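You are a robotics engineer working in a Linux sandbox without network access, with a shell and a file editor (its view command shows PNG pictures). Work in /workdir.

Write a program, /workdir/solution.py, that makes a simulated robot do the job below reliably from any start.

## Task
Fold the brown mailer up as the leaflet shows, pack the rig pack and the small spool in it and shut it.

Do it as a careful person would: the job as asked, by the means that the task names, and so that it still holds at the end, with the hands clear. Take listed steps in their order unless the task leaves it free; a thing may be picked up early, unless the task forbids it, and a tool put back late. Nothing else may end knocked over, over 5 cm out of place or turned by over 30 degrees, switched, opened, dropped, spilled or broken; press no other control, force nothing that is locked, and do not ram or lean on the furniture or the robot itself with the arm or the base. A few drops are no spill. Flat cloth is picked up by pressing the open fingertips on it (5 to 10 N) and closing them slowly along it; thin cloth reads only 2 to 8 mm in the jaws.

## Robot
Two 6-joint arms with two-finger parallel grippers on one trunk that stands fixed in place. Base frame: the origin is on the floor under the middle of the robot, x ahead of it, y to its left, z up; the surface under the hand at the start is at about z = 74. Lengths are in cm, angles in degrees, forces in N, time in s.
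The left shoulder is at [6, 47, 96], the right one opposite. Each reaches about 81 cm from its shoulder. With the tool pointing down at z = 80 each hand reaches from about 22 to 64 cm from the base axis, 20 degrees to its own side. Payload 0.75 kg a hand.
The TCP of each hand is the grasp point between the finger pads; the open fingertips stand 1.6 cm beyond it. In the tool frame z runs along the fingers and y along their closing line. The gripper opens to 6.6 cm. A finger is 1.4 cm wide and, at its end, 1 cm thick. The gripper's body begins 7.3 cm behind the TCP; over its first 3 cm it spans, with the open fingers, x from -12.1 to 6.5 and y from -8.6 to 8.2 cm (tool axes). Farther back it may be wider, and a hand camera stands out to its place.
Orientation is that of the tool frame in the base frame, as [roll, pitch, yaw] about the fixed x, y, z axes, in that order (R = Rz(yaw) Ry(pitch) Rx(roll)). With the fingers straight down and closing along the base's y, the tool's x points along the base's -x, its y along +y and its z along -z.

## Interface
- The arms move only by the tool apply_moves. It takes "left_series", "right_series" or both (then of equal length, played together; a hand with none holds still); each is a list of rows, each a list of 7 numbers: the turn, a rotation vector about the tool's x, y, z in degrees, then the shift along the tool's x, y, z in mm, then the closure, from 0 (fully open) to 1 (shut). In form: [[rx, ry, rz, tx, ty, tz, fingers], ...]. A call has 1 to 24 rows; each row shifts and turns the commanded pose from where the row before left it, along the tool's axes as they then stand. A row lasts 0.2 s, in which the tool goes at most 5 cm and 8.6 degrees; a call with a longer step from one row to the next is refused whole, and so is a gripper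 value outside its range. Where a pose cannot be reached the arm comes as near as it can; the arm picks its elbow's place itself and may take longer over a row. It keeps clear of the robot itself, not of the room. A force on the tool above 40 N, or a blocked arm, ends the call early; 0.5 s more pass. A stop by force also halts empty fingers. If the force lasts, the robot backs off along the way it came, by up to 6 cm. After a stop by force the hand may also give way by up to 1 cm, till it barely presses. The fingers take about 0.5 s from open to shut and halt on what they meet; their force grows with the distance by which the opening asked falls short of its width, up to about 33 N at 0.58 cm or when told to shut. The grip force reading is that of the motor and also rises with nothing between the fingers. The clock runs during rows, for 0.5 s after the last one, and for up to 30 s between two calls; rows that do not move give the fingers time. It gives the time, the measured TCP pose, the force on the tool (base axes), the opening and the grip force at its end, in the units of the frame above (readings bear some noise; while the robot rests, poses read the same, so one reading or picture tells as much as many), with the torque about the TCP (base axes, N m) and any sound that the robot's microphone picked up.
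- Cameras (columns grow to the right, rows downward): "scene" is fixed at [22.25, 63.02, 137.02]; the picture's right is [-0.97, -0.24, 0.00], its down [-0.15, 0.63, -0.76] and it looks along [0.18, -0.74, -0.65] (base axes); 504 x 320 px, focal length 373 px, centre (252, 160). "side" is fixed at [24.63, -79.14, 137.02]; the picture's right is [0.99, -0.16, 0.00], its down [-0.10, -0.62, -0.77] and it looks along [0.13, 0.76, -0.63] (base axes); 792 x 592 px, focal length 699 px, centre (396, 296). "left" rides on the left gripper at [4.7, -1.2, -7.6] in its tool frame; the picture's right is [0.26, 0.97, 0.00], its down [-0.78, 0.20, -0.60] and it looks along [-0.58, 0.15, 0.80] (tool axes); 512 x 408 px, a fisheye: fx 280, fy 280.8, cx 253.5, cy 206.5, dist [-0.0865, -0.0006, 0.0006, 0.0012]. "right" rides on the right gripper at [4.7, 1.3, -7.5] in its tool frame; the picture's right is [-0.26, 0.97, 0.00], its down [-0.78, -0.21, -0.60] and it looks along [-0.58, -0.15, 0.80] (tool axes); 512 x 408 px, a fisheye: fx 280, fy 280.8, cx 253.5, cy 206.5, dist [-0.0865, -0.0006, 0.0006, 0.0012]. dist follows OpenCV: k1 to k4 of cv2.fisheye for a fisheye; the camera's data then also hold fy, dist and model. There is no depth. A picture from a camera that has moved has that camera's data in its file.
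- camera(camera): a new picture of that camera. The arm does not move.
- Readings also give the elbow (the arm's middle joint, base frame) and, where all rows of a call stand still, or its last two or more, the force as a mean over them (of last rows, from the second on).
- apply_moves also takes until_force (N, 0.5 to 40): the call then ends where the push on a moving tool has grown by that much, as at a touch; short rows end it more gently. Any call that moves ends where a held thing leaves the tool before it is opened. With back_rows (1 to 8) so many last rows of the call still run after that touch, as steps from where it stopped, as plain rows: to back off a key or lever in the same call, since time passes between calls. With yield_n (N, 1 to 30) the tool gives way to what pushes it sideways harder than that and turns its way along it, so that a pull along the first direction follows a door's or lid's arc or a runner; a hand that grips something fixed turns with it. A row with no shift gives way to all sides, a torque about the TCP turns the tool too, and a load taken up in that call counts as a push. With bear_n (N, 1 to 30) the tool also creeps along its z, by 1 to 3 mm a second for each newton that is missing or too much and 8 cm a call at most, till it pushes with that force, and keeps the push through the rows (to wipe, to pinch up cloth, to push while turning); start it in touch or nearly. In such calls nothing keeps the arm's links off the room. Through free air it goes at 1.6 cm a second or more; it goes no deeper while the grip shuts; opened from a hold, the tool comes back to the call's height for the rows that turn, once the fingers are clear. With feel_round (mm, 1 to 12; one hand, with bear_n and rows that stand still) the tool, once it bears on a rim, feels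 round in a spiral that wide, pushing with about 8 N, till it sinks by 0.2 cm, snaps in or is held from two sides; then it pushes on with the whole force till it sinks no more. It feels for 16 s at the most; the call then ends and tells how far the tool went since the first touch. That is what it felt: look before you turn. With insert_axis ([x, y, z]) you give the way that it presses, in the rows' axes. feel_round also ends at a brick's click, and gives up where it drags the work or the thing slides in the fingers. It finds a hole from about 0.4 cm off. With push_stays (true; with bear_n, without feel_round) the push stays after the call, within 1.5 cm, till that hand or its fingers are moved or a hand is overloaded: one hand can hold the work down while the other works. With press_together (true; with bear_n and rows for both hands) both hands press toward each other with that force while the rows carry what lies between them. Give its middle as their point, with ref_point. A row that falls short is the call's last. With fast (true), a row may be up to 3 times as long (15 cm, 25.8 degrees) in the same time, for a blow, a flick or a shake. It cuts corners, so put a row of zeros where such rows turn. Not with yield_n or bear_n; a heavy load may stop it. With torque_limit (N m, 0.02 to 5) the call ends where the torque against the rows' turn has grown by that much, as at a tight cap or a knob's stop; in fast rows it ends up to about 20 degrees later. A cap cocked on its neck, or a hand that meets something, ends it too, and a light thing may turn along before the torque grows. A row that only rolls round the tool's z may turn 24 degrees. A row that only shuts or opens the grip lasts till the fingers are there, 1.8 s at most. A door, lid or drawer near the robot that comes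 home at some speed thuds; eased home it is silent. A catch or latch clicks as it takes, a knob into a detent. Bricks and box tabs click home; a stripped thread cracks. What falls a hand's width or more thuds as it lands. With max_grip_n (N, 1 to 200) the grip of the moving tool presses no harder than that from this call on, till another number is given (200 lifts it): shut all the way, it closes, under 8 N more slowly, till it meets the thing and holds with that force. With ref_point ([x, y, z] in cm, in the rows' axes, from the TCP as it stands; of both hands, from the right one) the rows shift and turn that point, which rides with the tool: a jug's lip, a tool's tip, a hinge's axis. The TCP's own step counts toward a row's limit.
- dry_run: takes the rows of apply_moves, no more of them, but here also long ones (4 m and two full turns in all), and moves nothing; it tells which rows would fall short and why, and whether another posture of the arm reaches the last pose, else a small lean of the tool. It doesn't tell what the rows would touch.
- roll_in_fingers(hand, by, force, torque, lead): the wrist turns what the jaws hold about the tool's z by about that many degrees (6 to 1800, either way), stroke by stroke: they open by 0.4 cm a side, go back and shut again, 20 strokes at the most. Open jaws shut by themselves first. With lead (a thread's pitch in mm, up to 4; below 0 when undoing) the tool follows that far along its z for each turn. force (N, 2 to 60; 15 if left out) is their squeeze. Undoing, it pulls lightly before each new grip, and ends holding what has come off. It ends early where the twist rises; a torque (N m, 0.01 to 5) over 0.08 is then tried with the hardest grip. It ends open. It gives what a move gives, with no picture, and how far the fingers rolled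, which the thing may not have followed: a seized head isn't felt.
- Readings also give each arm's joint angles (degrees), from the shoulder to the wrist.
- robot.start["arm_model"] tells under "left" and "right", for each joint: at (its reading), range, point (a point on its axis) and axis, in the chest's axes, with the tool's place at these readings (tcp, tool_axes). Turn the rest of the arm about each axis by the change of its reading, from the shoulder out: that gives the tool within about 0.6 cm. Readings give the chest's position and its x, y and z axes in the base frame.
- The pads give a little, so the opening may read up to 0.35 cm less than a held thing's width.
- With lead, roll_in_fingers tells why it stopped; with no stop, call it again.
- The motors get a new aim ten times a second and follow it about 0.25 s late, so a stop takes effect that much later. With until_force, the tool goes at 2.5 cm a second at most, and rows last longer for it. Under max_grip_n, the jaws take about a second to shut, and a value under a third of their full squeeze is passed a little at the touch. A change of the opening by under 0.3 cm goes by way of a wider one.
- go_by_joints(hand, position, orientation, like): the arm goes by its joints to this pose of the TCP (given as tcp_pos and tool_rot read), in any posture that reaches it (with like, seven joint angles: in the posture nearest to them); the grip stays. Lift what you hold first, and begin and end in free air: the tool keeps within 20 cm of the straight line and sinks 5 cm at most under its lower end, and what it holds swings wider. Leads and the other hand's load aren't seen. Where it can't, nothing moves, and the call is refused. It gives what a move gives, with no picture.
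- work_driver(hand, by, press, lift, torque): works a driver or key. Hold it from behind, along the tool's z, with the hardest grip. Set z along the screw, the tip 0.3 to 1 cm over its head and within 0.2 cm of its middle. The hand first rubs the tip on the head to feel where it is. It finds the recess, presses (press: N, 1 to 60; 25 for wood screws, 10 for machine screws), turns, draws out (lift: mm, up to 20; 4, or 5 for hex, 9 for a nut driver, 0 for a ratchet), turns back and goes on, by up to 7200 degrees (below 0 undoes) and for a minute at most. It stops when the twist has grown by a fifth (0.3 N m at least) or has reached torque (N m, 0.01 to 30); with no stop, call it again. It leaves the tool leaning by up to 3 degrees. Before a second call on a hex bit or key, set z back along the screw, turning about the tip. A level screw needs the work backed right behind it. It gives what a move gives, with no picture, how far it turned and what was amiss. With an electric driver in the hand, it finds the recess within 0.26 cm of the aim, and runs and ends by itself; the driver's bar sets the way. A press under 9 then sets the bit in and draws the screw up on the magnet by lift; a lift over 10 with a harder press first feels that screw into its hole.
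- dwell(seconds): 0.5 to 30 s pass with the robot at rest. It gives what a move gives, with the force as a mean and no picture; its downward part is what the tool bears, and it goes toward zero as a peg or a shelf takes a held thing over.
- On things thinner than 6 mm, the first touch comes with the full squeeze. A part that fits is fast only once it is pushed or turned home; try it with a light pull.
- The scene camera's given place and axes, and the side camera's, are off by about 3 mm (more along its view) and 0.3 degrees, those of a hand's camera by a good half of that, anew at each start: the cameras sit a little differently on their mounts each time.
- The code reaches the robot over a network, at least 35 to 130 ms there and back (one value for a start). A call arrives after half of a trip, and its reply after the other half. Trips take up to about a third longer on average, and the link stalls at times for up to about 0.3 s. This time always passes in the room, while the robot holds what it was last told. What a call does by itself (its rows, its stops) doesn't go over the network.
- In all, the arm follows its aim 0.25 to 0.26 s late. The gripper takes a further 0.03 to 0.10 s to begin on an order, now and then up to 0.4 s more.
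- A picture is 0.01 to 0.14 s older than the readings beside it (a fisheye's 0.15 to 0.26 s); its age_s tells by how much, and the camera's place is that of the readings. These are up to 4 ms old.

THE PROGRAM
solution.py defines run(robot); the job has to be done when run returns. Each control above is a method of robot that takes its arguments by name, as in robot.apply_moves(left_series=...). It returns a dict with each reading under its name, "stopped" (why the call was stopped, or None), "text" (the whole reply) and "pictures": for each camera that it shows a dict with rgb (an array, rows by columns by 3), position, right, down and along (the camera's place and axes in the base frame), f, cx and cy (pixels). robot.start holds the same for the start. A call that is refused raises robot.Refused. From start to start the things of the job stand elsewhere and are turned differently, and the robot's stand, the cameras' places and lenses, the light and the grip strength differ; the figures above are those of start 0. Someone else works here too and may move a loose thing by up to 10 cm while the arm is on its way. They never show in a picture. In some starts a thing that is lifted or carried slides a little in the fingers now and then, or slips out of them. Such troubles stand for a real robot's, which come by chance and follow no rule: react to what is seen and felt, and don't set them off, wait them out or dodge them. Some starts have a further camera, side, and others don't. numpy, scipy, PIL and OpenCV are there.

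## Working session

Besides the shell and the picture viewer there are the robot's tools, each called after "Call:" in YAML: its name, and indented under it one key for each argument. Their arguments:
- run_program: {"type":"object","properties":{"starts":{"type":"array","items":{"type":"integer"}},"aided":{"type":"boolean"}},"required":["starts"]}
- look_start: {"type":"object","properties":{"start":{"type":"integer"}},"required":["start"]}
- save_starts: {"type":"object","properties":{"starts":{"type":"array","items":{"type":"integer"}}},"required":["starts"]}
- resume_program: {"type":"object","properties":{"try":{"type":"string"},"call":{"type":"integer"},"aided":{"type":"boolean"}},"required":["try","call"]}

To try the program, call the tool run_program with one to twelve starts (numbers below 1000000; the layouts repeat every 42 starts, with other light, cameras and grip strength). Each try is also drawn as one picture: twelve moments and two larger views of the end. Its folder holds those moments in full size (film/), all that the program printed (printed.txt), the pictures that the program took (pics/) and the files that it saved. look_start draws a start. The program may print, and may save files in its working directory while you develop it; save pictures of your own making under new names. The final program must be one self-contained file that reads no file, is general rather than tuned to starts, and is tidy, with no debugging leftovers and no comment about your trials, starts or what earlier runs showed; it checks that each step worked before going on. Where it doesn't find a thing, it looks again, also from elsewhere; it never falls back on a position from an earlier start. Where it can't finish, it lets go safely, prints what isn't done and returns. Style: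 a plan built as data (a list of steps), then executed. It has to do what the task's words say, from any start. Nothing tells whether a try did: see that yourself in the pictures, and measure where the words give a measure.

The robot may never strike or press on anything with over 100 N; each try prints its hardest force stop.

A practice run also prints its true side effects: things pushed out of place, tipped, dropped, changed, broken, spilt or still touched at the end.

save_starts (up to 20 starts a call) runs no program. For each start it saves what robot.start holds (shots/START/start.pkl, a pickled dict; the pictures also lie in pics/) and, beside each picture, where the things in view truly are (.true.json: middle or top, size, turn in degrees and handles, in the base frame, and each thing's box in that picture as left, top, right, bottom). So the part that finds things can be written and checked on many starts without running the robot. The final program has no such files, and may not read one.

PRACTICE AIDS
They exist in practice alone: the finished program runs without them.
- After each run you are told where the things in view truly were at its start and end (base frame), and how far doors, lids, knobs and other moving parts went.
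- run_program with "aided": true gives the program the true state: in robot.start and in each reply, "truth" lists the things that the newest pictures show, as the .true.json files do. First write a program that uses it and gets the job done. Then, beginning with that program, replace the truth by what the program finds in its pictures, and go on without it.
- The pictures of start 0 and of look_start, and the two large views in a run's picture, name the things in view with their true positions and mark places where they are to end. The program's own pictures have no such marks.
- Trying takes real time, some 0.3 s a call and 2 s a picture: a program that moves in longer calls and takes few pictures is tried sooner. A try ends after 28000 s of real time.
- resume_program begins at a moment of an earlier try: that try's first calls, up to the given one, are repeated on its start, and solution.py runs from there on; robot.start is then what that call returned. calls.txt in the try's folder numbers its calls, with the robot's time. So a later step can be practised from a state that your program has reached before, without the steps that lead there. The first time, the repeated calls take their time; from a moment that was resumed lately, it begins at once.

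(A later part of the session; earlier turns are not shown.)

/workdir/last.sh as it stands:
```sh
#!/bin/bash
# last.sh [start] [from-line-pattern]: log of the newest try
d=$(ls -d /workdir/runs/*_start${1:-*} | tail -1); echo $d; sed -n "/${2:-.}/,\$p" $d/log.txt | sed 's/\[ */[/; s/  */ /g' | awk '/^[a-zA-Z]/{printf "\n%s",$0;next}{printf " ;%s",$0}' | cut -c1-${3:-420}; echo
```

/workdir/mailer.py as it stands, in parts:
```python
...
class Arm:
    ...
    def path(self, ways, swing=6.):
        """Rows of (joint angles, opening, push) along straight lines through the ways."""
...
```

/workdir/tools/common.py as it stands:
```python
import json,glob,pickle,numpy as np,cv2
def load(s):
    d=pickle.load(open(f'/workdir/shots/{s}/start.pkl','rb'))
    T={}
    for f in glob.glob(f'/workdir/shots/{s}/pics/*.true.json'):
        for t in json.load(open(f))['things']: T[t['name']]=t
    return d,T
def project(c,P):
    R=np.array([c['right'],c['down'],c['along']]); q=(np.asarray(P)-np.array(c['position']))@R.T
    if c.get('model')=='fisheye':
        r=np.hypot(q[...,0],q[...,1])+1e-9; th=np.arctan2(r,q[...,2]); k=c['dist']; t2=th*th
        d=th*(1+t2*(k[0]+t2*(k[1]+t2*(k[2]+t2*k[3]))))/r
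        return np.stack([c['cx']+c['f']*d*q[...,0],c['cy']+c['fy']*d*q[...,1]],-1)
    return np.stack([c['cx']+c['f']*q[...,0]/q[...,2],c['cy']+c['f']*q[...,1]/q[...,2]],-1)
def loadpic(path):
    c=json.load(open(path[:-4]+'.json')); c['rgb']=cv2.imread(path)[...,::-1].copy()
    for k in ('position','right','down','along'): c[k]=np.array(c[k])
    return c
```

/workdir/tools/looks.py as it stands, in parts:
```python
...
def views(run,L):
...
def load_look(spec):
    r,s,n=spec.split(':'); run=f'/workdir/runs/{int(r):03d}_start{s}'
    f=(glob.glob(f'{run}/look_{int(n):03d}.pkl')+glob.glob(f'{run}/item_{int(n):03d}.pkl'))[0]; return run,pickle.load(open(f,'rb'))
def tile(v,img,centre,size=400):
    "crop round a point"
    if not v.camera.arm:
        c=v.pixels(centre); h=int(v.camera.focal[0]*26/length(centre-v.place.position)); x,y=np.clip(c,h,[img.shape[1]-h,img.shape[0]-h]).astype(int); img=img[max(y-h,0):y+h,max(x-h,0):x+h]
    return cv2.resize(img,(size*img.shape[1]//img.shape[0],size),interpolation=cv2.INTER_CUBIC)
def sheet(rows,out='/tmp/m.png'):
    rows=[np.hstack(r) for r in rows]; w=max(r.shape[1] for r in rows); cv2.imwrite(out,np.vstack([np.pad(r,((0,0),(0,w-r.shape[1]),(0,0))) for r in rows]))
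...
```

Call:
run_program:
  starts: [21,5,0,11]
  aided: true

```text
start 21: the program ran to its end; ended at 644 s after 432 calls; force stops 0; side effects: none; picture: runs/083_start21/film.png
truly, at the start (base frame, cm): brown mailer middle [33.6, 16.2, 74.1], turned -98.0 degrees; rig pack middle [47.9, -11.9, 75.7], turned 120.0 degrees; brown mailer inside top [34.0, 16.1, 74.3], turned -98.0 degrees; small spool middle [55.9, -7.2, 75.7], turned 120.0 degrees; blue lead weight middle [42.0, -57.2, 75.7], turned -80.0 degrees; yellow lead weight middle [34.6, -54.7, 75.7], turned -104.0 degrees; brown mailer front wall middle [25.7, 17.3, 74.1], turned to 0.0 degrees (shut 90.0, open 0.0); rig keeper middle [41.0, -83.0, 75.3], turned -90.0 degrees; brown mailer left front ear middle [27.3, 27.9, 74.1], turned to -0.0 degrees (shut 90.0, open 0.0); brown mailer back wall middle [41.6, 15.0, 74.1], turned to -0.0 degrees (shut 90.0, open 0.0); brown mailer right front ear middle [24.3, 6.7, 74.1], turned to -0.0 degrees (shut 90.0, open 0.0); brown mailer left outer wall middle [35.3, 27.8, 74.1], turned to -0.0 degrees (shut 90.0, open 0.0); brown mailer right outer wall middle [32.0, 4.5, 74.1], turned to -0.0 degrees (shut 90.0, open 0.0); red lead weight middle [51.0, -55.7, 75.7], turned -95.0 degrees; brown mailer left wall top middle [35.7, 31.0, 74.1], turned to -0.0 degrees (shut 90.0, open 0.0); brown mailer left back ear middle [43.0, 25.7, 74.1], turned to 0.0 degrees (shut 90.0, open 0.0)
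truly, at the end (base frame, cm): brown mailer middle [33.8, 14.7, 74.1], turned -99.0 degrees; rig pack middle [33.9, 18.9, 75.1], turned 170.0 degrees; blue beaded hook middle [41.2, -37.6, 75.6], turned -96.0 degrees; brown mailer left wall top middle [35.2, 23.2, 79.9], turned to 92.1 degrees (shut 90.0, open 0.0); yellow beaded hook middle [32.7, -35.8, 75.6], turned -82.0 degrees; blue rig braid middle [42.0, -47.8, 75.0]; red beaded hook middle [50.9, -36.2, 75.6], turned -76.0 degrees; yellow rig braid middle [34.0, -46.3, 75.0]; rig parts board middle [42.0, -47.5, 74.7], turned -90.0 degrees; red rig braid middle [50.8, -46.9, 75.0]; brown mailer left outer wall middle [35.2, 23.5, 77.1], turned to 89.5 degrees (shut 90.0, open 0.0); brown mailer left back ear middle [38.3, 22.7, 77.1], turned to 89.4 degrees (shut 90.0, open 0.0); brown mailer left lid wing middle [35.3, 21.2, 78.4], turned to 122.4 degrees (shut 90.0, open 0.0); brown mailer left inner wall middle [35.1, 22.8, 77.1], turned to 87.2 degrees (shut 90.0, open 0.0); brown mailer left front ear middle [32.0, 23.7, 77.1], turned to 89.4 degrees (shut 90.0, open 0.0); yellow lead weight middle [34.6, -54.7, 75.7], turned -104.0 degrees
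truly, parts that move: brown mailer front wall turns from 90 (shut) to 0 (open) degrees: 0 at the start, 0 to 155.4 on the way, 84.1 at the end; brown mailer left front ear turns from 90 (shut) to 0 (open) degrees: -0 at the start, -51.5 to 140.9 on the way, 89.4 at the end; brown mailer back wall turns from 90 (shut) to 0 (open) degrees: -0 at the start, -0.1 to 134.1 on the way, 85.7 at the end; brown mailer right front ear turns from 90 (shut) to 0 (open) degrees: -0 at the start, -51.5 to 147.8 on the way, 89.4 at the end; brown mailer left outer wall turns from 90 (shut) to 0 (open) degrees: -0 at the start, -0 to 90.4 on the way, 89.5 at the end; brown mailer right outer wall turns from 90 (shut) to 0 (open) degrees: -0 at the start, -0.3 to 90.4 on the way, 89.5 at the end; brown mailer left wall top turns from 90 (shut) to 0 (open) degrees: -0 at the start, -0.1 to 98.4 on the way, 92.1 at the end; brown mailer left back ear turns from 90 (shut) to 0 (open) degrees: 0 at the start, -14.4 to 150.9 on the way, 89.4 at the end

start 5: the program ran to its end; ended at 662 s after 455 calls; force stops 4, the hardest at 44 N; side effects: none; picture: runs/083_start5/film.png
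truly, at the start (base frame, cm): brown mailer middle [36.6, 16.7, 74.1], turned -69.0 degrees; rig pack middle [44.3, -14.1, 75.7], turned -111.0 degrees; brown mailer inside top [36.9, 16.8, 74.3], turned -69.0 degrees; small spool middle [35.6, -10.8, 75.7], turned -111.0 degrees; order board middle [40.1, -12.5, 74.4], turned -111.0 degrees; brown mailer right inner wall middle [43.2, -0.2, 74.1], turned to -0.0 degrees (shut 90.0, open 0.0); brown mailer right front ear middle [33.1, 3.8, 74.1], turned to -0.0 degrees (shut 90.0, open 0.0); brown mailer right wall top middle [42.0, 2.7, 74.1], turned to -0.0 degrees (shut 90.0, open 0.0); brown mailer left back ear middle [40.0, 29.6, 74.1], turned to 0.0 degrees (shut 90.0, open 0.0); brown mailer left outer wall middle [32.3, 27.6, 74.1], turned to -0.0 degrees (shut 90.0, open 0.0); brown mailer right outer wall middle [40.9, 5.8, 74.1], turned to -0.0 degrees (shut 90.0, open 0.0); brown mailer left wall top middle [31.1, 30.6, 74.1], turned to -0.0 degrees (shut 90.0, open 0.0); brown mailer back wall middle [44.1, 19.6, 74.1], turned to -0.0 degrees (shut 90.0, open 0.0); brown mailer left lid wing middle [47.8, 31.7, 74.1], turned to 0.0 degrees (shut 90.0, open 0.0); brown mailer left inner wall middle [29.9, 33.6, 74.1], turned to -0.0 degrees (shut 90.0, open 0.0); brown mailer left front ear middle [25.3, 23.8, 74.1], turned to -0.0 degrees (shut 90.0, open 0.0)
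truly, at the end (base frame, cm): brown mailer middle [32.4, 14.0, 74.1], turned -95.0 degrees; red rig braid middle [45.8, -41.9, 75.0]; blue rig braid middle [37.0, -42.8, 75.0]; red beaded hook middle [45.9, -31.2, 75.6], turned -76.0 degrees; blue beaded hook middle [36.2, -32.6, 75.6], turned -96.0 degrees; rig parts board middle [37.0, -42.5, 74.7], turned -90.0 degrees; red lead weight middle [46.0, -50.7, 75.7], turned -95.0 degrees; brown mailer left wall top middle [33.1, 22.5, 80.0], turned to 89.4 degrees (shut 90.0, open 0.0); yellow rig braid middle [29.0, -41.3, 75.0]; blue lead weight middle [37.0, -52.2, 75.7], turned -80.0 degrees; yellow lead weight middle [29.6, -49.7, 75.7], turned -104.0 degrees; yellow beaded hook middle [27.7, -30.8, 75.6], turned -82.0 degrees; brown mailer left lid wing middle [33.6, 21.5, 78.4], turned to 93.4 degrees (shut 90.0, open 0.0); brown mailer left back ear middle [36.3, 22.2, 77.2], turned to 89.4 degrees (shut 90.0, open 0.0); brown mailer left outer wall middle [33.1, 22.8, 77.1], turned to 89.4 degrees (shut 90.0, open 0.0); brown mailer left inner wall middle [33.1, 22.1, 77.1], turned to 89.9 degrees (shut 90.0, open 0.0)
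truly, parts that move: brown mailer right inner wall turns from 90 (shut) to 0 (open) degrees: -0 at the start, -0 to 110 on the way, 90 at the end; brown mailer right front ear turns from 90 (shut) to 0 (open) degrees: -0 at the start, -41.8 to 151.4 on the way, 89.4 at the end; brown mailer right wall top turns from 90 (shut) to 0 (open) degrees: -0 at the start, -0 to 98 on the way, 89.3 at the end; brown mailer left back ear turns from 90 (shut) to 0 (open) degrees: 0 at the start, -15.1 to 156.1 on the way, 89.4 at the end; brown mailer left outer wall turns from 90 (shut) to 0 (open) degrees: -0 at the start, -0 to 90.5 on the way, 89.4 at the end; brown mailer right outer wall turns from 90 (shut) to 0 (open) degrees: -0 at the start, -0.1 to 90.5 on the way, 89.4 at the end; brown mailer left wall top turns from 90 (shut) to 0 (open) degrees: -0 at the start, -0 to 98.7 on the way, 89.4 at the end; brown mailer back wall turns from 90 (shut) to 0 (open) degrees: -0 at the start, -0.2 to 134.3 on the way, 83.2 at the end
FAILED folding the wings and the tuck flap in and shutting the lid

start 0: the program ran to its end; ended at 383 s after 240 calls; force stops 0; side effects: none; picture: runs/083_start0/film.png
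truly, at the start (base frame, cm): brown mailer middle [35.6, 3.3, 74.1], turned -72.0 degrees; rig pack middle [41.0, -31.7, 75.7], turned -92.0 degrees; brown mailer inside top [36.0, 3.5, 74.3], turned -72.0 degrees; small spool middle [31.7, -31.4, 75.7], turned -92.0 degrees; brown mailer back wall middle [43.3, 5.8, 74.1], turned to -0.0 degrees (shut 90.0, open 0.0); brown mailer front wall middle [28.0, 0.9, 74.1], turned to 0.0 degrees (shut 90.0, open 0.0); brown mailer left outer wall middle [32.1, 14.5, 74.1], turned to -0.0 degrees (shut 90.0, open 0.0); blue beaded hook middle [41.2, -47.6, 75.6], turned -96.0 degrees; brown mailer left back ear middle [39.9, 16.0, 74.1], turned to 0.0 degrees (shut 90.0, open 0.0); brown mailer left front ear middle [24.8, 11.2, 74.1], turned to -0.0 degrees (shut 90.0, open 0.0); red beaded hook middle [50.9, -46.2, 75.6], turned -76.0 degrees; brown mailer left wall top middle [31.1, 17.6, 74.1], turned to -0.0 degrees (shut 90.0, open 0.0); yellow beaded hook middle [32.7, -45.8, 75.6], turned -82.0 degrees; brown mailer right outer wall middle [39.2, -7.9, 74.1], turned to -0.0 degrees (shut 90.0, open 0.0); order board middle [36.5, -31.6, 74.4], turned -92.0 degrees; brown mailer right back ear middle [46.4, -4.5, 74.1], turned to 0.0 degrees (shut 90.0, open 0.0)
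truly, at the end (base frame, cm): brown mailer middle [35.9, 16.1, 74.1], turned -98.0 degrees; rig pack middle [41.0, -31.7, 75.7], turned -92.0 degrees; brown mailer inside top [36.3, 16.0, 74.3], turned -98.0 degrees; small spool middle [31.7, -31.4, 75.7], turned -92.0 degrees; brown mailer left lid wing middle [45.1, 24.7, 84.6], turned to 0.8 degrees (shut 90.0, open 0.0); brown mailer tuck flap middle [47.3, 14.5, 90.2], turned to -57.7 degrees (shut 90.0, open 0.0); blue beaded hook middle [41.2, -47.6, 75.6], turned -96.0 degrees; brown mailer left inner wall middle [38.4, 34.1, 74.2], turned to -0.0 degrees (shut 90.0, open 0.0); brown mailer left back ear middle [43.2, 25.9, 76.8], turned to -0.5 degrees (shut 90.0, open 0.0); yellow beaded hook middle [32.7, -45.8, 75.6], turned -82.0 degrees; brown mailer left wall top middle [38.0, 30.9, 74.2], turned to 0.1 degrees (shut 90.0, open 0.0); brown mailer left front ear middle [31.7, 27.5, 76.9], turned to -11.1 degrees (shut 90.0, open 0.0); red beaded hook middle [50.9, -46.2, 75.6], turned -76.0 degrees; order board middle [36.5, -31.6, 74.4], turned -92.0 degrees; brown mailer lid middle [43.7, 15.0, 84.6], turned to 1.2 degrees (shut 90.0, open 0.0); brown mailer left outer wall middle [37.5, 27.7, 74.2], turned to 0.3 degrees (shut 90.0, open 0.0)
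truly, parts that move: brown mailer back wall turns from 90 (shut) to 0 (open) degrees: -0 at the start, -0 to 133.9 on the way, 74.7 at the end; brown mailer front wall turns from 90 (shut) to 0 (open) degrees: 0 at the start, 0 to 148.2 on the way, 85.7 at the end; brown mailer left outer wall turns from 90 (shut) to 0 (open) degrees: -0 at the start, -0 to 0.9 on the way, 0.3 at the end; brown mailer left back ear turns from 90 (shut) to 0 (open) degrees: 0 at the start, -15.2 to 82.4 on the way, -0.5 at the end; brown mailer left front ear turns from 90 (shut) to 0 (open) degrees: -0 at the start, -27.8 to 0.2 on the way, -11.1 at the end; brown mailer left wall top turns from 90 (shut) to 0 (open) degrees: -0 at the start, -0 to 0.1 on the way, 0.1 at the end; brown mailer right outer wall turns from 90 (shut) to 0 (open) degrees: -0 at the start, -0.1 to 0.9 on the way, 0.4 at the end; brown mailer right back ear turns from 90 (shut) to 0 (open) degrees: 0 at the start, -2 to 2.7 on the way, 1.1 at the end
FAILED closing the left side

start 11: the program ran to its end; ended at 569 s after 421 calls; force stops 0; side effects: post box front is still touched; post box back is still touched; post pack is still touched; picture: runs/083_start11/film.png
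truly, at the start (base frame, cm): brown mailer middle [40.9, 15.8, 74.1], turned -96.0 degrees; rig pack middle [46.9, -14.2, 75.7], turned -85.0 degrees; brown mailer inside top [41.3, 15.7, 74.3], turned -96.0 degrees; small spool middle [37.6, -15.0, 75.7], turned -85.0 degrees; brown mailer front wall middle [32.9, 16.5, 74.1], turned to 0.0 degrees (shut 90.0, open 0.0); brown mailer left front ear middle [34.1, 27.2, 74.1], turned to -0.0 degrees (shut 90.0, open 0.0); brown mailer left outer wall middle [42.0, 27.5, 74.1], turned to -0.0 degrees (shut 90.0, open 0.0); brown mailer left wall top middle [42.4, 30.7, 74.1], turned to -0.0 degrees (shut 90.0, open 0.0); brown mailer back wall middle [48.9, 15.0, 74.1], turned to -0.0 degrees (shut 90.0, open 0.0); brown mailer left back ear middle [49.8, 25.7, 74.1], turned to 0.0 degrees (shut 90.0, open 0.0); brown mailer right front ear middle [32.0, 5.8, 74.1], turned to -0.0 degrees (shut 90.0, open 0.0); brown mailer left inner wall middle [42.7, 33.8, 74.1], turned to -0.0 degrees (shut 90.0, open 0.0); brown mailer right outer wall middle [39.7, 4.1, 74.1], turned to -0.0 degrees (shut 90.0, open 0.0); order board middle [42.4, -14.6, 74.4], turned -85.0 degrees; brown mailer right back ear middle [47.7, 4.3, 74.1], turned to 0.0 degrees (shut 90.0, open 0.0); brown mailer right wall top middle [39.4, 0.8, 74.1], turned to -0.0 degrees (shut 90.0, open 0.0)
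truly, at the end (base frame, cm): brown mailer middle [38.0, -39.5, 102.0], turned 180.0 degrees; rig pack middle [42.6, -40.4, 101.2], turned -93.0 degrees; brown mailer inside top [38.0, -39.9, 102.1], turned 180.0 degrees; small spool middle [37.6, -15.0, 75.7], turned -85.0 degrees; brown mailer back wall middle [39.0, -45.1, 104.6], turned to 82.9 degrees (shut 90.0, open 0.0); brown mailer left inner wall middle [46.7, -39.6, 101.7], turned to 91.4 degrees (shut 90.0, open 0.0); brown mailer front wall middle [39.1, -34.1, 104.8], turned to 82.8 degrees (shut 90.0, open 0.0); brown mailer left outer wall middle [47.3, -39.6, 101.4], turned to 89.4 degrees (shut 90.0, open 0.0); brown mailer left back ear middle [47.0, -42.9, 101.5], turned to 89.4 degrees (shut 90.0, open 0.0); brown mailer left wall top middle [48.1, -39.7, 104.2], turned to 87.9 degrees (shut 90.0, open 0.0); brown mailer left front ear middle [47.0, -36.3, 101.7], turned to 89.4 degrees (shut 90.0, open 0.0); brown mailer right inner wall middle [31.5, -39.6, 107.8], turned to 91.4 degrees (shut 90.0, open 0.0); brown mailer right outer wall middle [30.8, -39.6, 108.0], turned to 89.4 degrees (shut 90.0, open 0.0); brown mailer right back ear middle [31.2, -42.8, 107.9], turned to 89.4 degrees (shut 90.0, open 0.0); brown mailer right wall top middle [32.2, -39.6, 110.6], turned to 87.8 degrees (shut 90.0, open 0.0); brown mailer right front ear middle [31.2, -36.3, 108.0], turned to 89.4 degrees (shut 90.0, open 0.0)
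truly, parts that move: brown mailer front wall turns from 90 (shut) to 0 (open) degrees: 0 at the start, 0 to 149.5 on the way, 82.8 at the end; brown mailer left front ear turns from 90 (shut) to 0 (open) degrees: -0 at the start, -30.7 to 153.4 on the way, 89.4 at the end; brown mailer left outer wall turns from 90 (shut) to 0 (open) degrees: -0 at the start, -0.7 to 90.5 on the way, 89.4 at the end; brown mailer left wall top turns from 90 (shut) to 0 (open) degrees: -0 at the start, -0 to 98.6 on the way, 87.9 at the end; brown mailer back wall turns from 90 (shut) to 0 (open) degrees: -0 at the start, -0.4 to 134.1 on the way, 82.9 at the end; brown mailer left back ear turns from 90 (shut) to 0 (open) degrees: 0 at the start, -16.2 to 155 on the way, 89.4 at the end; brown mailer right front ear turns from 90 (shut) to 0 (open) degrees: -0 at the start, -30.7 to 152.9 on the way, 89.4 at the end; brown mailer left inner wall turns from 90 (shut) to 0 (open) degrees: -0 at the start, -0 to 111.7 on the way, 91.4 at the end
FAILED packing the rig pack
```

```bash
cd /workdir; for s in 21 5; do ./last.sh $s "^pack rig" 700; done; ./last.sh 0 "^hold_back" 300;  ./last.sh 11 "^seat R" 500; grep -h -B2 RESCUE runs/083*/log.txt | grep @ | cut -c1-200
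```

```text
/workdir/runs/083_start21

pack rig pack c322 ; item scene [48.6 -12.4 75.8 123. ] <[ 0.7 -0.5 0. 3. ]>  ; 20,123,270,21 0.5 mailer ; item right [47.9 -12.7 75.8 118.9] <[-0. -0.8 0. -1.1]>  ; @331 feL=79 feR=83 <iR+9 tR-5> ; inhand [0. 0. 0.] true [-0.4 0.1 -0.5] ; item right [32. 13.7 75.8 -4.1] <[ 0.5 -0.3 0.7 -0.1]> inbox [-4.4 -0.4 1.1]
pack small spool c337 ; item scene [56.6 -7.7 75.8 -0.1] <[ 0.7 -0.5 0. 0. ]>  ; 20,120,270,15 0.6 joints ; item right [56.6 -7.6 75.8 -855. ] <[ 0.7 -0.4 0. 0. ]>  ; @345 front=84 back=84 feR=89 tL=88 <feR-8 iR+7> ; inhand [0.1 0.1 0. ] true [ 0.2 0.1 -0. ] ; item right [31.3 6.6 75.8 0.1] <[ 0.4 -0.3 0.7 0. ]> inbox [ 2.8 -0.6 1.1]
hold_lid c351 ; 170,7.41,1  ; @354 tL=92 <feR-8 iR+6> ; @361 32.9,12.0,-90 lid=0 <feR-7 iR+9 tR-7>
clasp_lid c364 ; 18,1  ; @367 feL=89 feR=82 iR=96 <feL-12 tL-7 tR-7> ; ~r w0.82/7 F6,-5,2 wR=172 tR=92 beR=89 tL=92 back=84 iR=87 oR=90 iL=87 feR=89 ; @373 33.8,12.8,-91 feL=78 feR=89 iR=87 wR=172 <feR-6 tL-10 iR+11 tR-10>
fold_wing c376 ; 18,1  ; @378 <tL-11 iR+11 tR-10> ; @385 34.3,13.2,-94 feR=85 wL=82 <tL-11 iR+12 tR-9>
fold_wing c388 ; 18,1  ; @390 <tL-12 iR+11 tR-9> ; @397 lid=-3 wL=100 <tL-12 iR+11 tR-9>
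tuck_in c400 ; ~r w0.62/18 F-2,1,-2 wL=100 lid=16 beL=89 oL=90 ; 90,12  ; @404 35.1,13.9,-96 lid=15 TILT1 <tL-13 iR+10 tR-8> ; ~l w3.89/4 F-1,0,3 tuck=114 lid=73 front=84 feL=89 wR=103 ; ~l w6.38/0 F-4,-3,30 lid=84 tuck=91 ; @414 34.3,14.4,-98 lid=83 tuck=90 feL=89 feR=89 wR=103 <feL-10 tL-14 iR+12>
press_lid c417 ; 90  ; @419 iR=99 <feL-9 oR+5 tL-14> ; ~l w0.03/18 F-2,-4,35 lid=86 wL=105 ; @426 lid=91 tuck=86 wL=122 <feL-9 oR+9 tL-14 wL-20> ; RESCUE
ALL DONE
end call 429 t=631 real=1525/1427

/workdir/runs/083_start5

pack rig pack c308 ; item side NONE  ; 20,70,270,21 0.5 joints ; item right [43.7 -14.8 75.8 69.9] <[-0.6 -0.7 0. -0.1]>  ; @318 feL=94 feR=93 tL=104 iL=66  ; inhand [-0.5 -0.1 0. ] true [-0.8 0.2 -0.1] ; item right [31.8 13.9 75.8 -3.5] <[ 0.4 -0.7 0.7 -0.5]> inbox [-4.2 -0. 1.1]
pack small spool c324 ; item scene [35.9 -11.7 75.8 7.5] <[ 0.4 -0.8 0. 0. ]>  ; 20,180,270,8  ; item right [35.5 -11.9 75.8 562.5] <[ 0. -1. 0. 0.]>  ; @332 back=84 feR=89 oL=93  ; inhand [-0.2 0. 0. ] true [-0.3 0.2 -0.1] ; item right [31.1 7.4 75.8 0.1] <[ 0.1 -0.6 0.7 0. ]> inbox [ 2.3 -0.1 1.1]
hold_lid c338 ; 170,7.41,1  ; @341 beL=89 oL=89 tL=91 <beL+5 tL+13> ; @348 32.7,12.4,-90 lid=0 beR=94 feL=89 feR=93 iL=88 <tR-6 beL+6 tL+13 iL-21>
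clasp_lid c351 ; 18,1  ; @354 front=82 beR=89 TILT1 <tR-6 beL+6 tL+14 iL-21> ; ~r w0.73/12 F7,-3,2 wR=172 tR=91 tL=91 beR=89 back=84 iR=88 oR=89 iL=88 oL=89 ; @360 33.0,13.0,-90 feR=89 iL=67 wR=172 TILT1 <tR-8 beL+6>
fold_wing c363 ; 18,1  ; @365 TILT1 <tR-8 beL+6> ; @372 feR=93 wL=94 TILT1 <tR-8 beL+6 tL-6 wL-5>
tuck_in c375 ; ~r w0.72/11 F-2,2,-1 wL=94 lid=13 beL=89 ; 90,12  ; @379 33.2,13.8,-92 lid=13 beL=95 feR=89 TILT4 <tR-13 tL-9> ; stop 385 row 9 (left hand): left the tool ; ~l w3.98/2 F-2,-2,1 tuck=102 lid=46 wR=103 front=84 ; stop 387 row 8 (left hand): left the tool ; ~l w6.53/0 F-4,-1,28 lid=89 tuck=86 feL=89 ; @393 32.2,13.9,-95 lid=89 tuck=86 iL=88 wR=103 <tR-9 tL-7 iL-23>
press_lid c396 ; 90  ; @398 beL=89 <tR-10 tL-7 iL-23> ; stop 402 row 14 (left hand): 44 N  ; STUCK  ; @405 <tR-9 tL-5 iL-23 front+6>
press_lid c408 ; 90  ; @412 <tR-10 tL-6 iL-23 front+7 tuck-6> ; stop 416 row 14 (left hand): 44 N  ; STUCK  ; @419 iR=89 <tR-9 tL-6 iL-23 feL+6 front+7 wR-6>
press_lid c422 ; 90  ; @426 <tR-10 tL-7 iL-23 feL+7 front+8 wR-7> ; stop 430 row 14 (left hand): 44 N  ; STUCK  ; @433 tR=90 <[-0.4 0.2 -0.4]tR-8 tL-7 iL-23 feL+7 front+8 wR-8>
press_lid c436 ; 90  ; @440 <[-0.3 0.2 -0.5]tR-9 oL+5 tL-8 iL-23 feL+8 front+7 wR-8> ; stop 444 row 13 (left hand): 44 N  ; STUCK  ; @447 32.7,13.4,-95 <tR-7 oL+6 tL-8 wL-5 iL-24 feL+9 front+7 wR-9>
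FAILED folding the wings and the tuck flap in and shutting the lid
end call 450 t=647 real=1502/1385

/workdir/runs/083_start0

hold_back c153 ; 44,8.34,-1  ; @155 feR=-10  ; @162 back=90 
recline c165 ; 235,210  ; @174 37.1,15.8,-94 tuck=-42 <lid-10 tuck+42> ; RESCUE
recline c177 ; 235,210  ; @186 tuck=-55 
recline c189 ; 235,210  ; @191 feL=-6  ; @198 tuck=-58 <front-7>
recline c201 ; 235,210  ; @203 <front-5> ; @210 tuck=-64 <front-6>
recline c213 ; 235,210  ; @222 36.7,15.8,-92 tuck=-59 <front-6>
recline c225 ; 235,210  ; @227 36.9,15.9,-94 <front-7 feR+5> ; @234 <front-8 feR+5>
FAILED closing the left side
end call 237 t=368 real=819/742

/workdir/runs/083_start11

seat R c350 ; -0.4,180,14  ; @352 <feL+17 beL+12 iL+13 beR-5 tR-11 iR+9> ; RESCUE ; @357 tR=92 iR=87 <beR-6 tR-10 iR+9>
pack rig pack c360 ; item scene [47.2 -14.3 75.8 100. ] <[ 0.3 -0.1 0. 5. ]>  ; 20,100,270,21 0.3 joints ; item right [46.1 -14.7 75.8 95.8] <[-0.8 -0.5 0. 0.8]>  ; @370 tL=90 <beR-6 tR-11 iR+9> ; inhand [-1. 0. 0.] true [-1.1 0.1 0.1] ; item side NONE TILT2 
pack rig pack c378 ; item side NONE TILT1  ; 20,175,270,21 0.3 joints ; item scene [39.9 -8.2 75.8 80.3] <[ 8.9 -19.2 -18.7 87.3]> TILT2  ; 20,80.3,90,-21 0.3 joints ; item side NONE TILT43  ; 20,77,270,21 0.3 joints ; item side [34.1 -1.2 75.8 167.6] <[ -8.1 8.2 -13.8 -86.4]> TILT2  ; 20,348,90,-27 -0.6 mailer ; STUCK the right arm has no room for the mailer ; @394 38.2,-7.6,167 front=83 back=83 tR=88 iL=91 iR=91 wR=20 TILT2 <LOST> ; RESCUE
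pack rig pack c396 ; item side [34.2 -1.3 75.8 167.5] <[ -8. 8.1 -13.7 -86.5]> TILT2  ; 20,347,270,-8 -0.8 mailer ; STUCK the right arm has no room for the mailer ; @400 TILT2 <LOST> ; RESCUE
pack rig pack c402 ; item side [34.2 -1.3 75.8 -12.7] <[ -7.9 8.1 -13.5 -86.7]> TILT2  ; 20,-12.7,270,-8 -0.8 mailer ; STUCK the right arm has no room for the mailer ; @406 TILT2 <LOST> ; RESCUE
pack rig pack c408 ; item side [34.2 -1.4 75.8 -12.9] <[ -7.9 8. -13.5 -86.9]> TILT2  ; 20,-12.9,270,-8 -0.8 mailer ; STUCK the right arm has no room for the mailer ; @412 TILT2 <LOST> ; RESCUE
pack rig pack c414 ; item side [34.2 -1.4 75.8 167.2] <[ -7.9 8. -13.5 -86.8]> TILT2  ; 20,347,270,-8 -0.8 mailer ; STUCK the right arm has no room for the mailer ; @418 TILT2 <LOST> ; RESCUE
FAILED packing the rig pack
end call 420 t=551 real=1340/1235

    @174 37.1,15.8,-94 tuck=-42  <lid-10 tuck+42>
    @352    <feL+17 beL+12 iL+13 beR-5 tR-11 iR+9>
    @394 38.2,-7.6,167 front=83 back=83 tR=88 iL=91 iR=91 wR=20 TILT2 <LOST>
    @400   TILT2 <LOST>
    @406   TILT2 <LOST>
    @412   TILT2 <LOST>
    @418   TILT2 <LOST>
    @426  lid=91 tuck=86 wL=122  <feL-9 oR+9 tL-14 wL-20>
```

View /workdir/runs/083_start21/film.png

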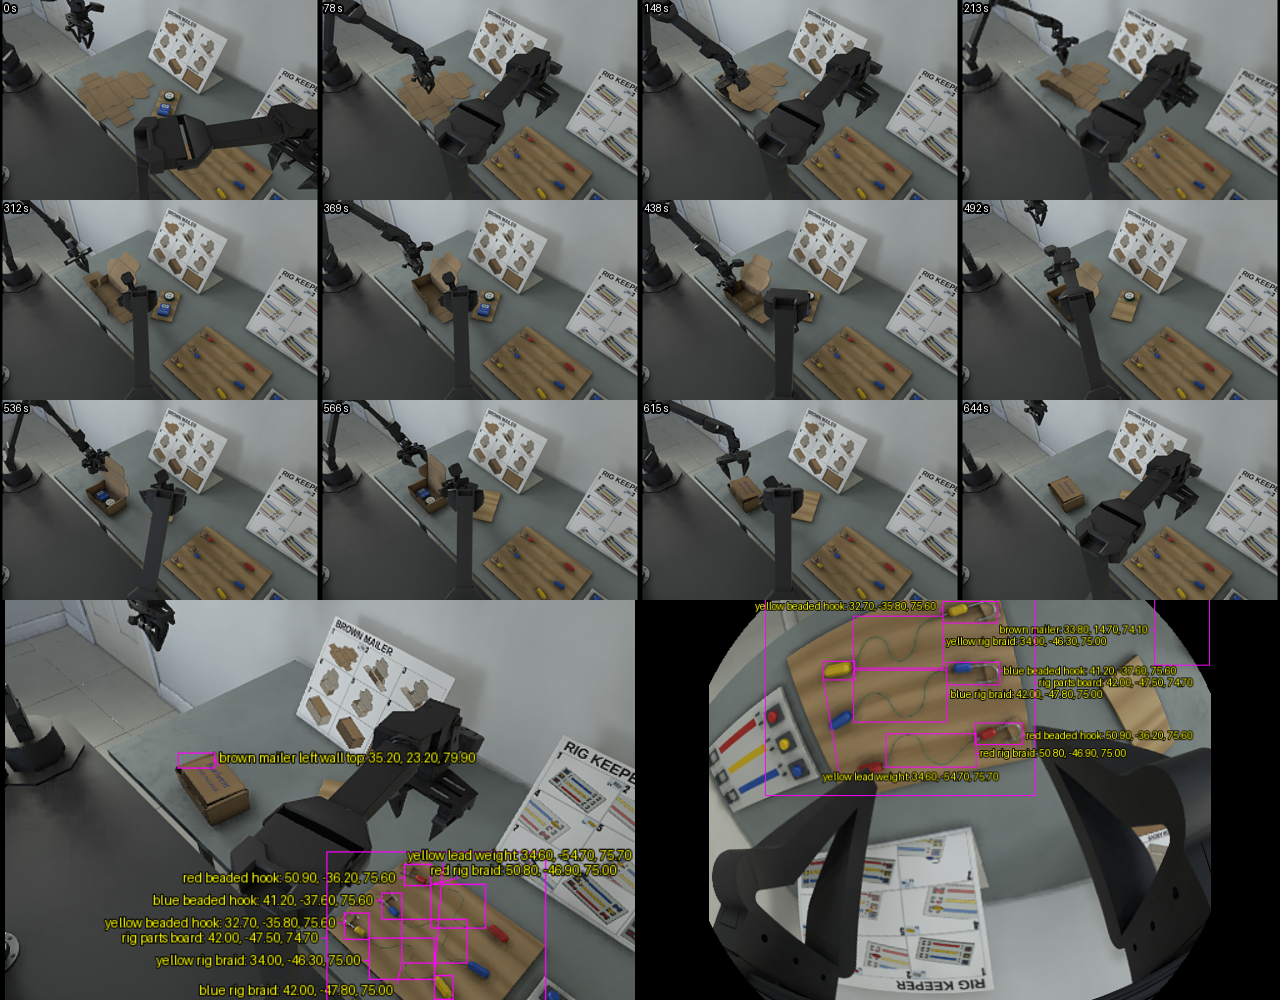

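```bash
cd /workdir && cat tools/looks.py | head -40; ls runs/083_start11/pics | sed -n '1,3p;150,175p' | tr '\n' ' '; sed -n '360,380p' runs/083_start11/calls.txt | cut -c1-150
```

```text
import sys,glob,pickle,os; sys.path[:0]=['/workdir','/workdir/tools']
from harness import *
from common import loadpic
def files(run): return sorted(f for f in glob.glob(f'{run}/pics/*.png') if not os.path.basename(f).startswith('000'))
def picfiles(run,L):
    F=files(run)
    if 'nth' in L: return F[L['nth']-len(L['pics']):L['nth']]
    calls=[int(l.split()[0]) for l in open(run+'/calls.txt') if l.split()[-1]=='camera']
    for shift in (0,1,2,3):
        try: out=[F[calls.index(c-shift)] for c,_ in L['pics']]
        except ValueError: continue
        if all(f.endswith(n+'.png') for f,(_,n) in zip(out,L['pics'])): return out
class Rb: pass
CACHE={}
def views(run,L):
    out=[]
    for f,(_,n) in zip(picfiles(run,L),L['pics']):
        pic=loadpic(f); cam=Camera(pic,L['arms'].get(n)); e,cam.table,cam.table_share=L['cameras'][n]; cam.errors[:]=e
        if (run,n) in CACHE and not os.environ.get('OLD'): cam.table=CACHE[run,n]
        elif (cam.table[0]-cam.table[2])/cam.table.sum()>.06 and not os.environ.get('OLD'):
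            c=np.vstack([cv2.imread(g)[::8,::8,::-1].reshape(-1,3) for g in files(run) if g.endswith(n+'.png')][::3]).astype(np.float32); c=c[(c.sum(1)>200)&(c.sum(1)<480)]
            cam.table=CACHE.setdefault((run,n),np.median(c[(c[:,0]-c[:,2])/c.sum(1)<.03],0)) if (run,n) not in CACHE else CACHE[run,n]
        out.append(View(pic,cam,L['arms'].values())); out[-1].name=n; out[-1].raw=pic['rgb']
    return out
def draw(v,box,col=(0,255,0),img=None):
    img=np.ascontiguousarray(v.raw[...,::-1]).copy() if img is None else img
    for name,pts in OUTLINES.items():
        for a,b in zip(pts,np.roll(pts,1,0)):
            P=np.array([box.on(name,*p) for p in np.linspace(a,b,6)]); cv2.polylines(img,[np.rint(v.pixels(P)*8).astype(np.int32)],False,col,1,cv2.LINE_AA,3)
    return img
def load_look(spec):
    r,s,n=spec.split(':'); run=f'/workdir/runs/{int(r):03d}_start{s}'
    f=(glob.glob(f'{run}/look_{int(n):03d}.pkl')+glob.glob(f'{run}/item_{int(n):03d}.pkl'))[0]; return run,pickle.load(open(f,'rb'))
def tile(v,img,centre,size=400):
    "crop round a point"
    if not v.camera.arm:
        c=v.pixels(centre); h=int(v.camera.focal[0]*26/length(centre-v.place.position)); x,y=np.clip(c,h,[img.shape[1]-h,img.shape[0]-h]).astype(int); img=img[max(y-h,0):y+h,max(x-h,0):x+h]
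    return cv2.resize(img,(size*img.shape[1]//img.shape[0],size),interpolation=cv2.INTER_CUBIC)
def sheet(rows,out='/tmp/m.png'):
    rows=[np.hstack(r) for r in rows]; w=max(r.shape[1] for r in rows); cv2.imwrite(out,np.vstack([np.pad(r,((0,0),(0,w-r.shape[1]),(0,0))) for r in rows]))
000_left.json 000_left.png 000_right.json 152_right.png 157_scene.json 157_scene.png 158_side.json 158_side.png 159_left.json 159_left.png 160_right.json 160_right.png 166_scene.json 166_scene.png 167_side.json 167_side.png 168_left.json 168_left.png 180_scene.json 180_scene.png 181_side.json 181_side.png 182_left.json 182_left.png 184_scene.json 184_scene.png 185_side.json 185_side.png 186_left.json 360 507.1 s camera
361 513.7 s apply_moves
362 514.6 s apply_moves
363 514.7 s camera
364 514.8 s camera
365 519.6 s apply_moves
366 519.7 s camera
367 521.7 s apply_moves
368 523.1 s apply_moves
369 527.9 s apply_moves
370 528.0 s camera
371 528.0 s camera
372 528.2 s camera
373 529.8 s camera
374 533.5 s apply_moves
375 536.2 s apply_moves
376 536.3 s camera
377 536.4 s camera
378 536.5 s camera
379 536.6 s camera
380 536.7 s camera
```

```bash
cd /workdir && ls runs/083_start11/pics/*.png | awk -F/ '{print $NF}' | awk -F_ '$1>=363 && $1<=384' | tr '\n' ' '; cat tools/mont.py; P=runs/083_start11/pics; python - <<'E'
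import cv2,numpy as np,glob
P='/workdir/runs/083_start11/pics/'
fs=[f for f in sorted(glob.glob(P+'*.png')) if 366<=int(f.split('/')[-1][:3])<=380]
im=[cv2.putText(cv2.resize(cv2.imread(f),(500,380)),f.split('/')[-1],(5,20),0,.6,(0,255,255),2) for f in fs][:9]
while len(im)%3: im.append(im[0]*0)
cv2.imwrite('/tmp/m.png',np.vstack([np.hstack(im[i:i+3]) for i in range(0,len(im),3)]))
E
```

```text
370_scene.png 371_side.png 372_left.png 373_right.png 375_scene.png 376_side.png 377_left.png 378_right.png 380_scene.png 381_side.png 382_left.png 383_right.png import sys,cv2,numpy as np
def mont(files,cols,out,scale=1.0,labels=None):
    ims=[cv2.imread(f) if isinstance(f,str) else f for f in files]
    h=max(i.shape[0] for i in ims); w=max(i.shape[1] for i in ims)
    rows=(len(ims)+cols-1)//cols
    M=np.zeros((rows*h,cols*w,3),np.uint8)
    for k,i in enumerate(ims):
        i=i.copy()
        if labels: cv2.putText(i,str(labels[k]),(4,18),0,0.6,(0,255,255),2)
        M[(k//cols)*h:(k//cols)*h+i.shape[0],(k%cols)*w:(k%cols)*w+i.shape[1]]=i
    if scale!=1: M=cv2.resize(M,None,fx=scale,fy=scale,interpolation=cv2.INTER_AREA if scale<1 else cv2.INTER_CUBIC)
    cv2.imwrite(out,M)
if __name__=='__main__':
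    mont(sys.argv[4:],int(sys.argv[2]),sys.argv[1],float(sys.argv[3]),[f.split('/')[-1][:-4] for f in sys.argv[4:]])
```

View /tmp/m.png

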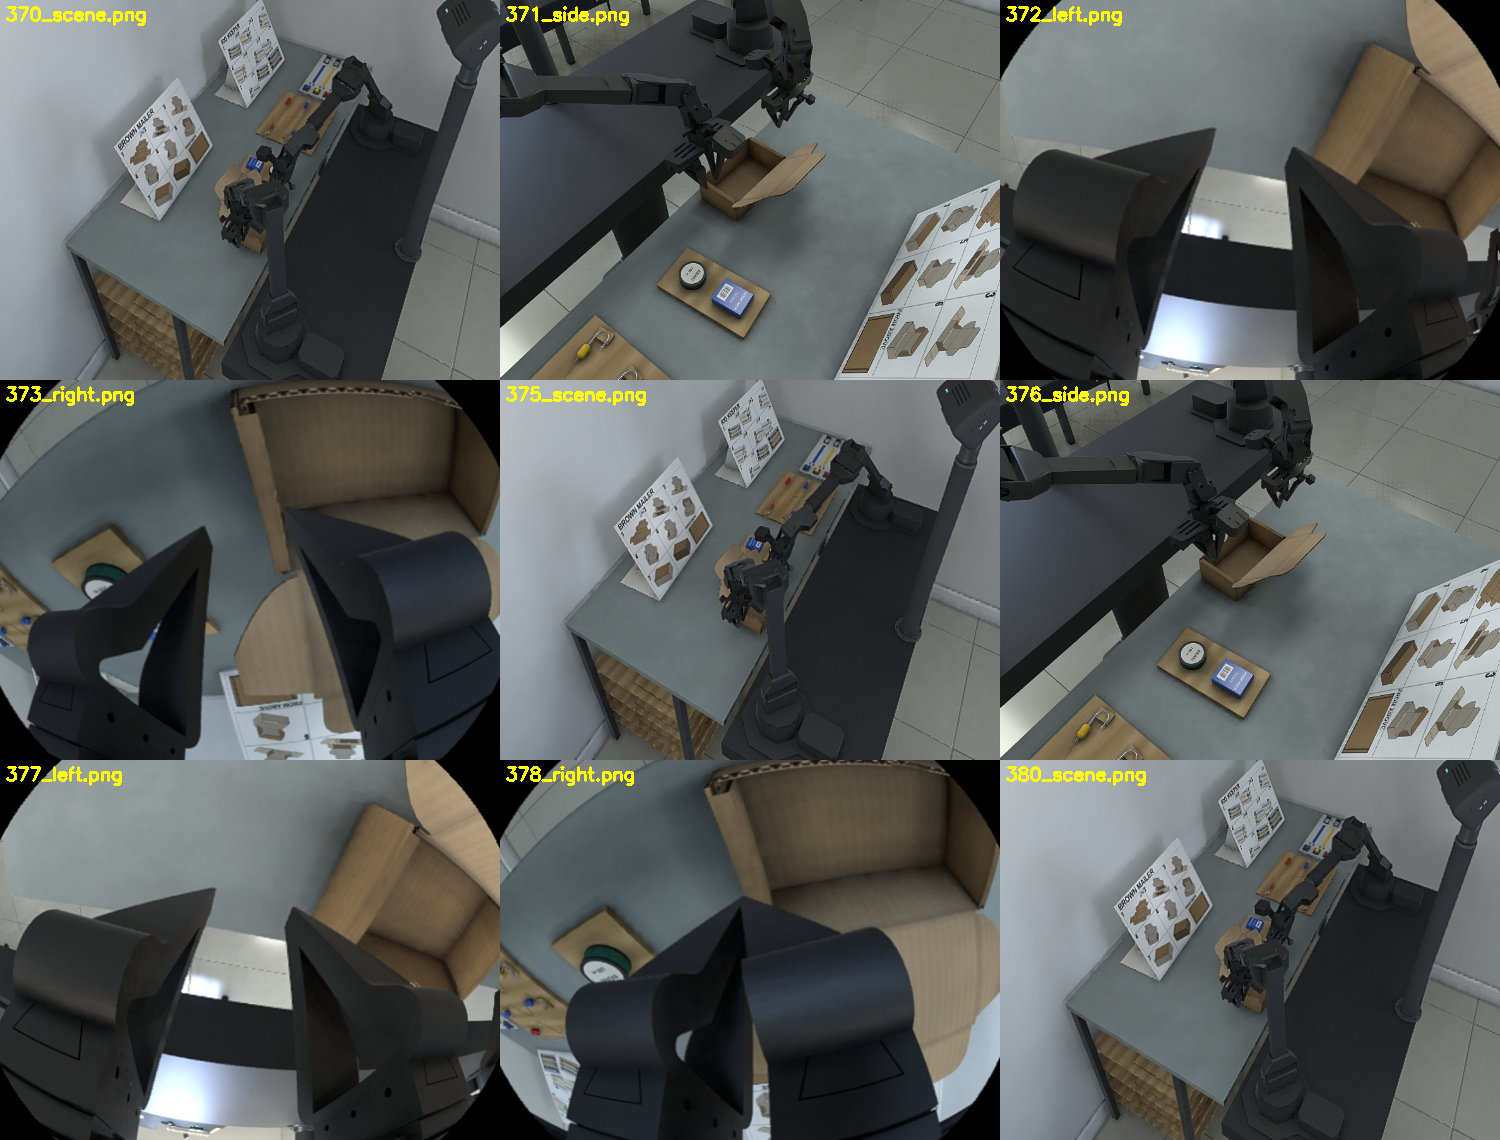

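```bash
cd /workdir && ls runs/083_start11/item*; cat > tools/raw.py <<'E'
"raw.py COLS H RUN:START:CALL[:cam,cam]... -> /tmp/m.png"
import sys; sys.path[:0]=['/workdir/tools']
from looks import *
im=[]
for spec in sys.argv[3:]:
    parts=spec.split(':'); run,L=load_look(':'.join(parts[:3]))
    centre=np.r_[(L['box'] if 'box' in L else L['true'] or L['states'][0])[0][:2],80]
    for v in views(run,L):
        if len(parts)<4 or v.name in parts[3]:
            h=int(sys.argv[2]); t=tile(v,v.raw[...,::-1],centre,h); t=np.pad(t,((0,0),(0,max(0,h*5//4-t.shape[1])),(0,0)))[:,:h*5//4]
            im.append(cv2.putText(np.ascontiguousarray(t),spec+' '+v.name,(5,15),0,.5,(0,255,255),1))
c=int(sys.argv[1]); sheet([im[i:i+c] for i in range(0,len(im),c)])
E
OMP_NUM_THREADS=1 python tools/raw.py 3 300 83:11:370:side,right 83:11:378
```

```text
runs/083_start11/item_364.pkl
runs/083_start11/item_366.pkl
runs/083_start11/item_378.pkl
runs/083_start11/item_381.pkl
runs/083_start11/item_384.pkl
runs/083_start11/item_389.pkl
runs/083_start11/item_393.pkl
runs/083_start11/item_399.pkl
runs/083_start11/item_405.pkl
runs/083_start11/item_411.pkl
runs/083_start11/item_417.pkl
```

View /tmp/m.png

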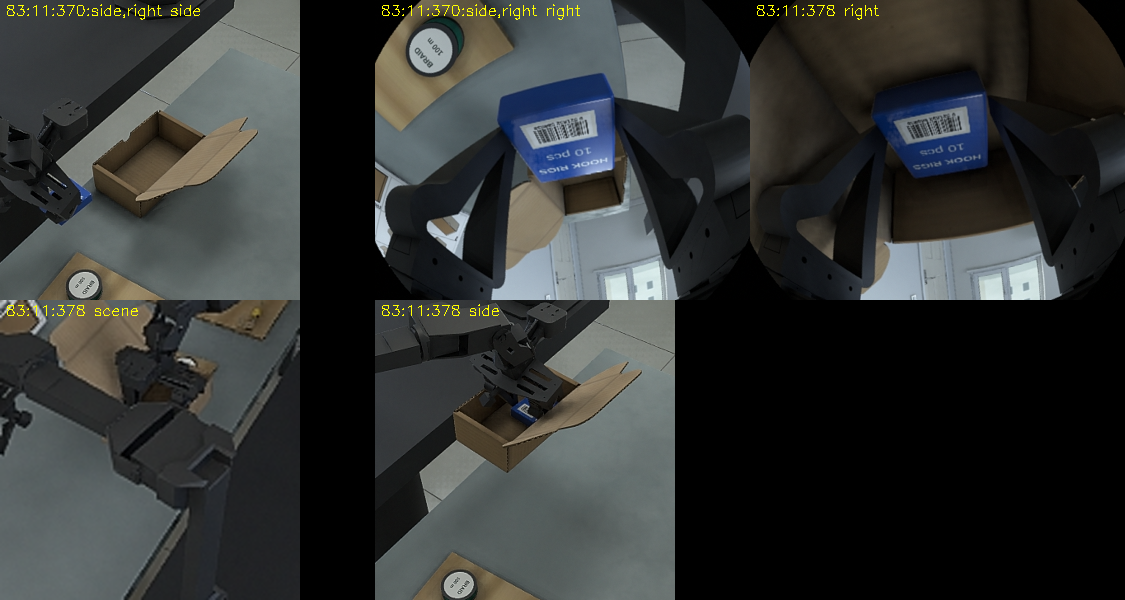

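```bash
cd /workdir && ls runs/083_start0/look_1[5-8]*; OMP_NUM_THREADS=1 python tools/raw.py 4 280 83:0:162 83:0:174 && for s in 21 5 0 11; do ./last.sh $s "." 250 | grep -A1 "^hold_back" | head -2; done
```

```text
runs/083_start0/look_151.pkl
runs/083_start0/look_155.pkl
runs/083_start0/look_162.pkl
runs/083_start0/look_167.pkl
runs/083_start0/look_174.pkl
runs/083_start0/look_179.pkl
runs/083_start0/look_186.pkl
hold_back c155 ; 36,7.42,1  ; @157 <beL-8> ; @164 front=87 back=90 feL=-22 
recline c167 ; 270,180  ; @179 36.6,15.9,-98 lid=-48 wR=16 
hold_back c137 ; 30,6.93,1  ; @146 back=90 
recline c149 ; 235,180  ; @154 <front-10> ; @161 lid=-47 feL=-12 wR=34 <front-13>
hold_back c153 ; 44,8.34,-1  ; @155 feR=-10  ; @162 back=90 
recline c165 ; 235,210  ; @174 37.1,15.8,-94 tuck=-42 <lid-10 tuck+42> ; RESCUE
hold_back c171 ; 30,6.93,1  ; @180 back=90 
recline c183 ; 270,180  ; @195 lid=-78 wR=37 
```

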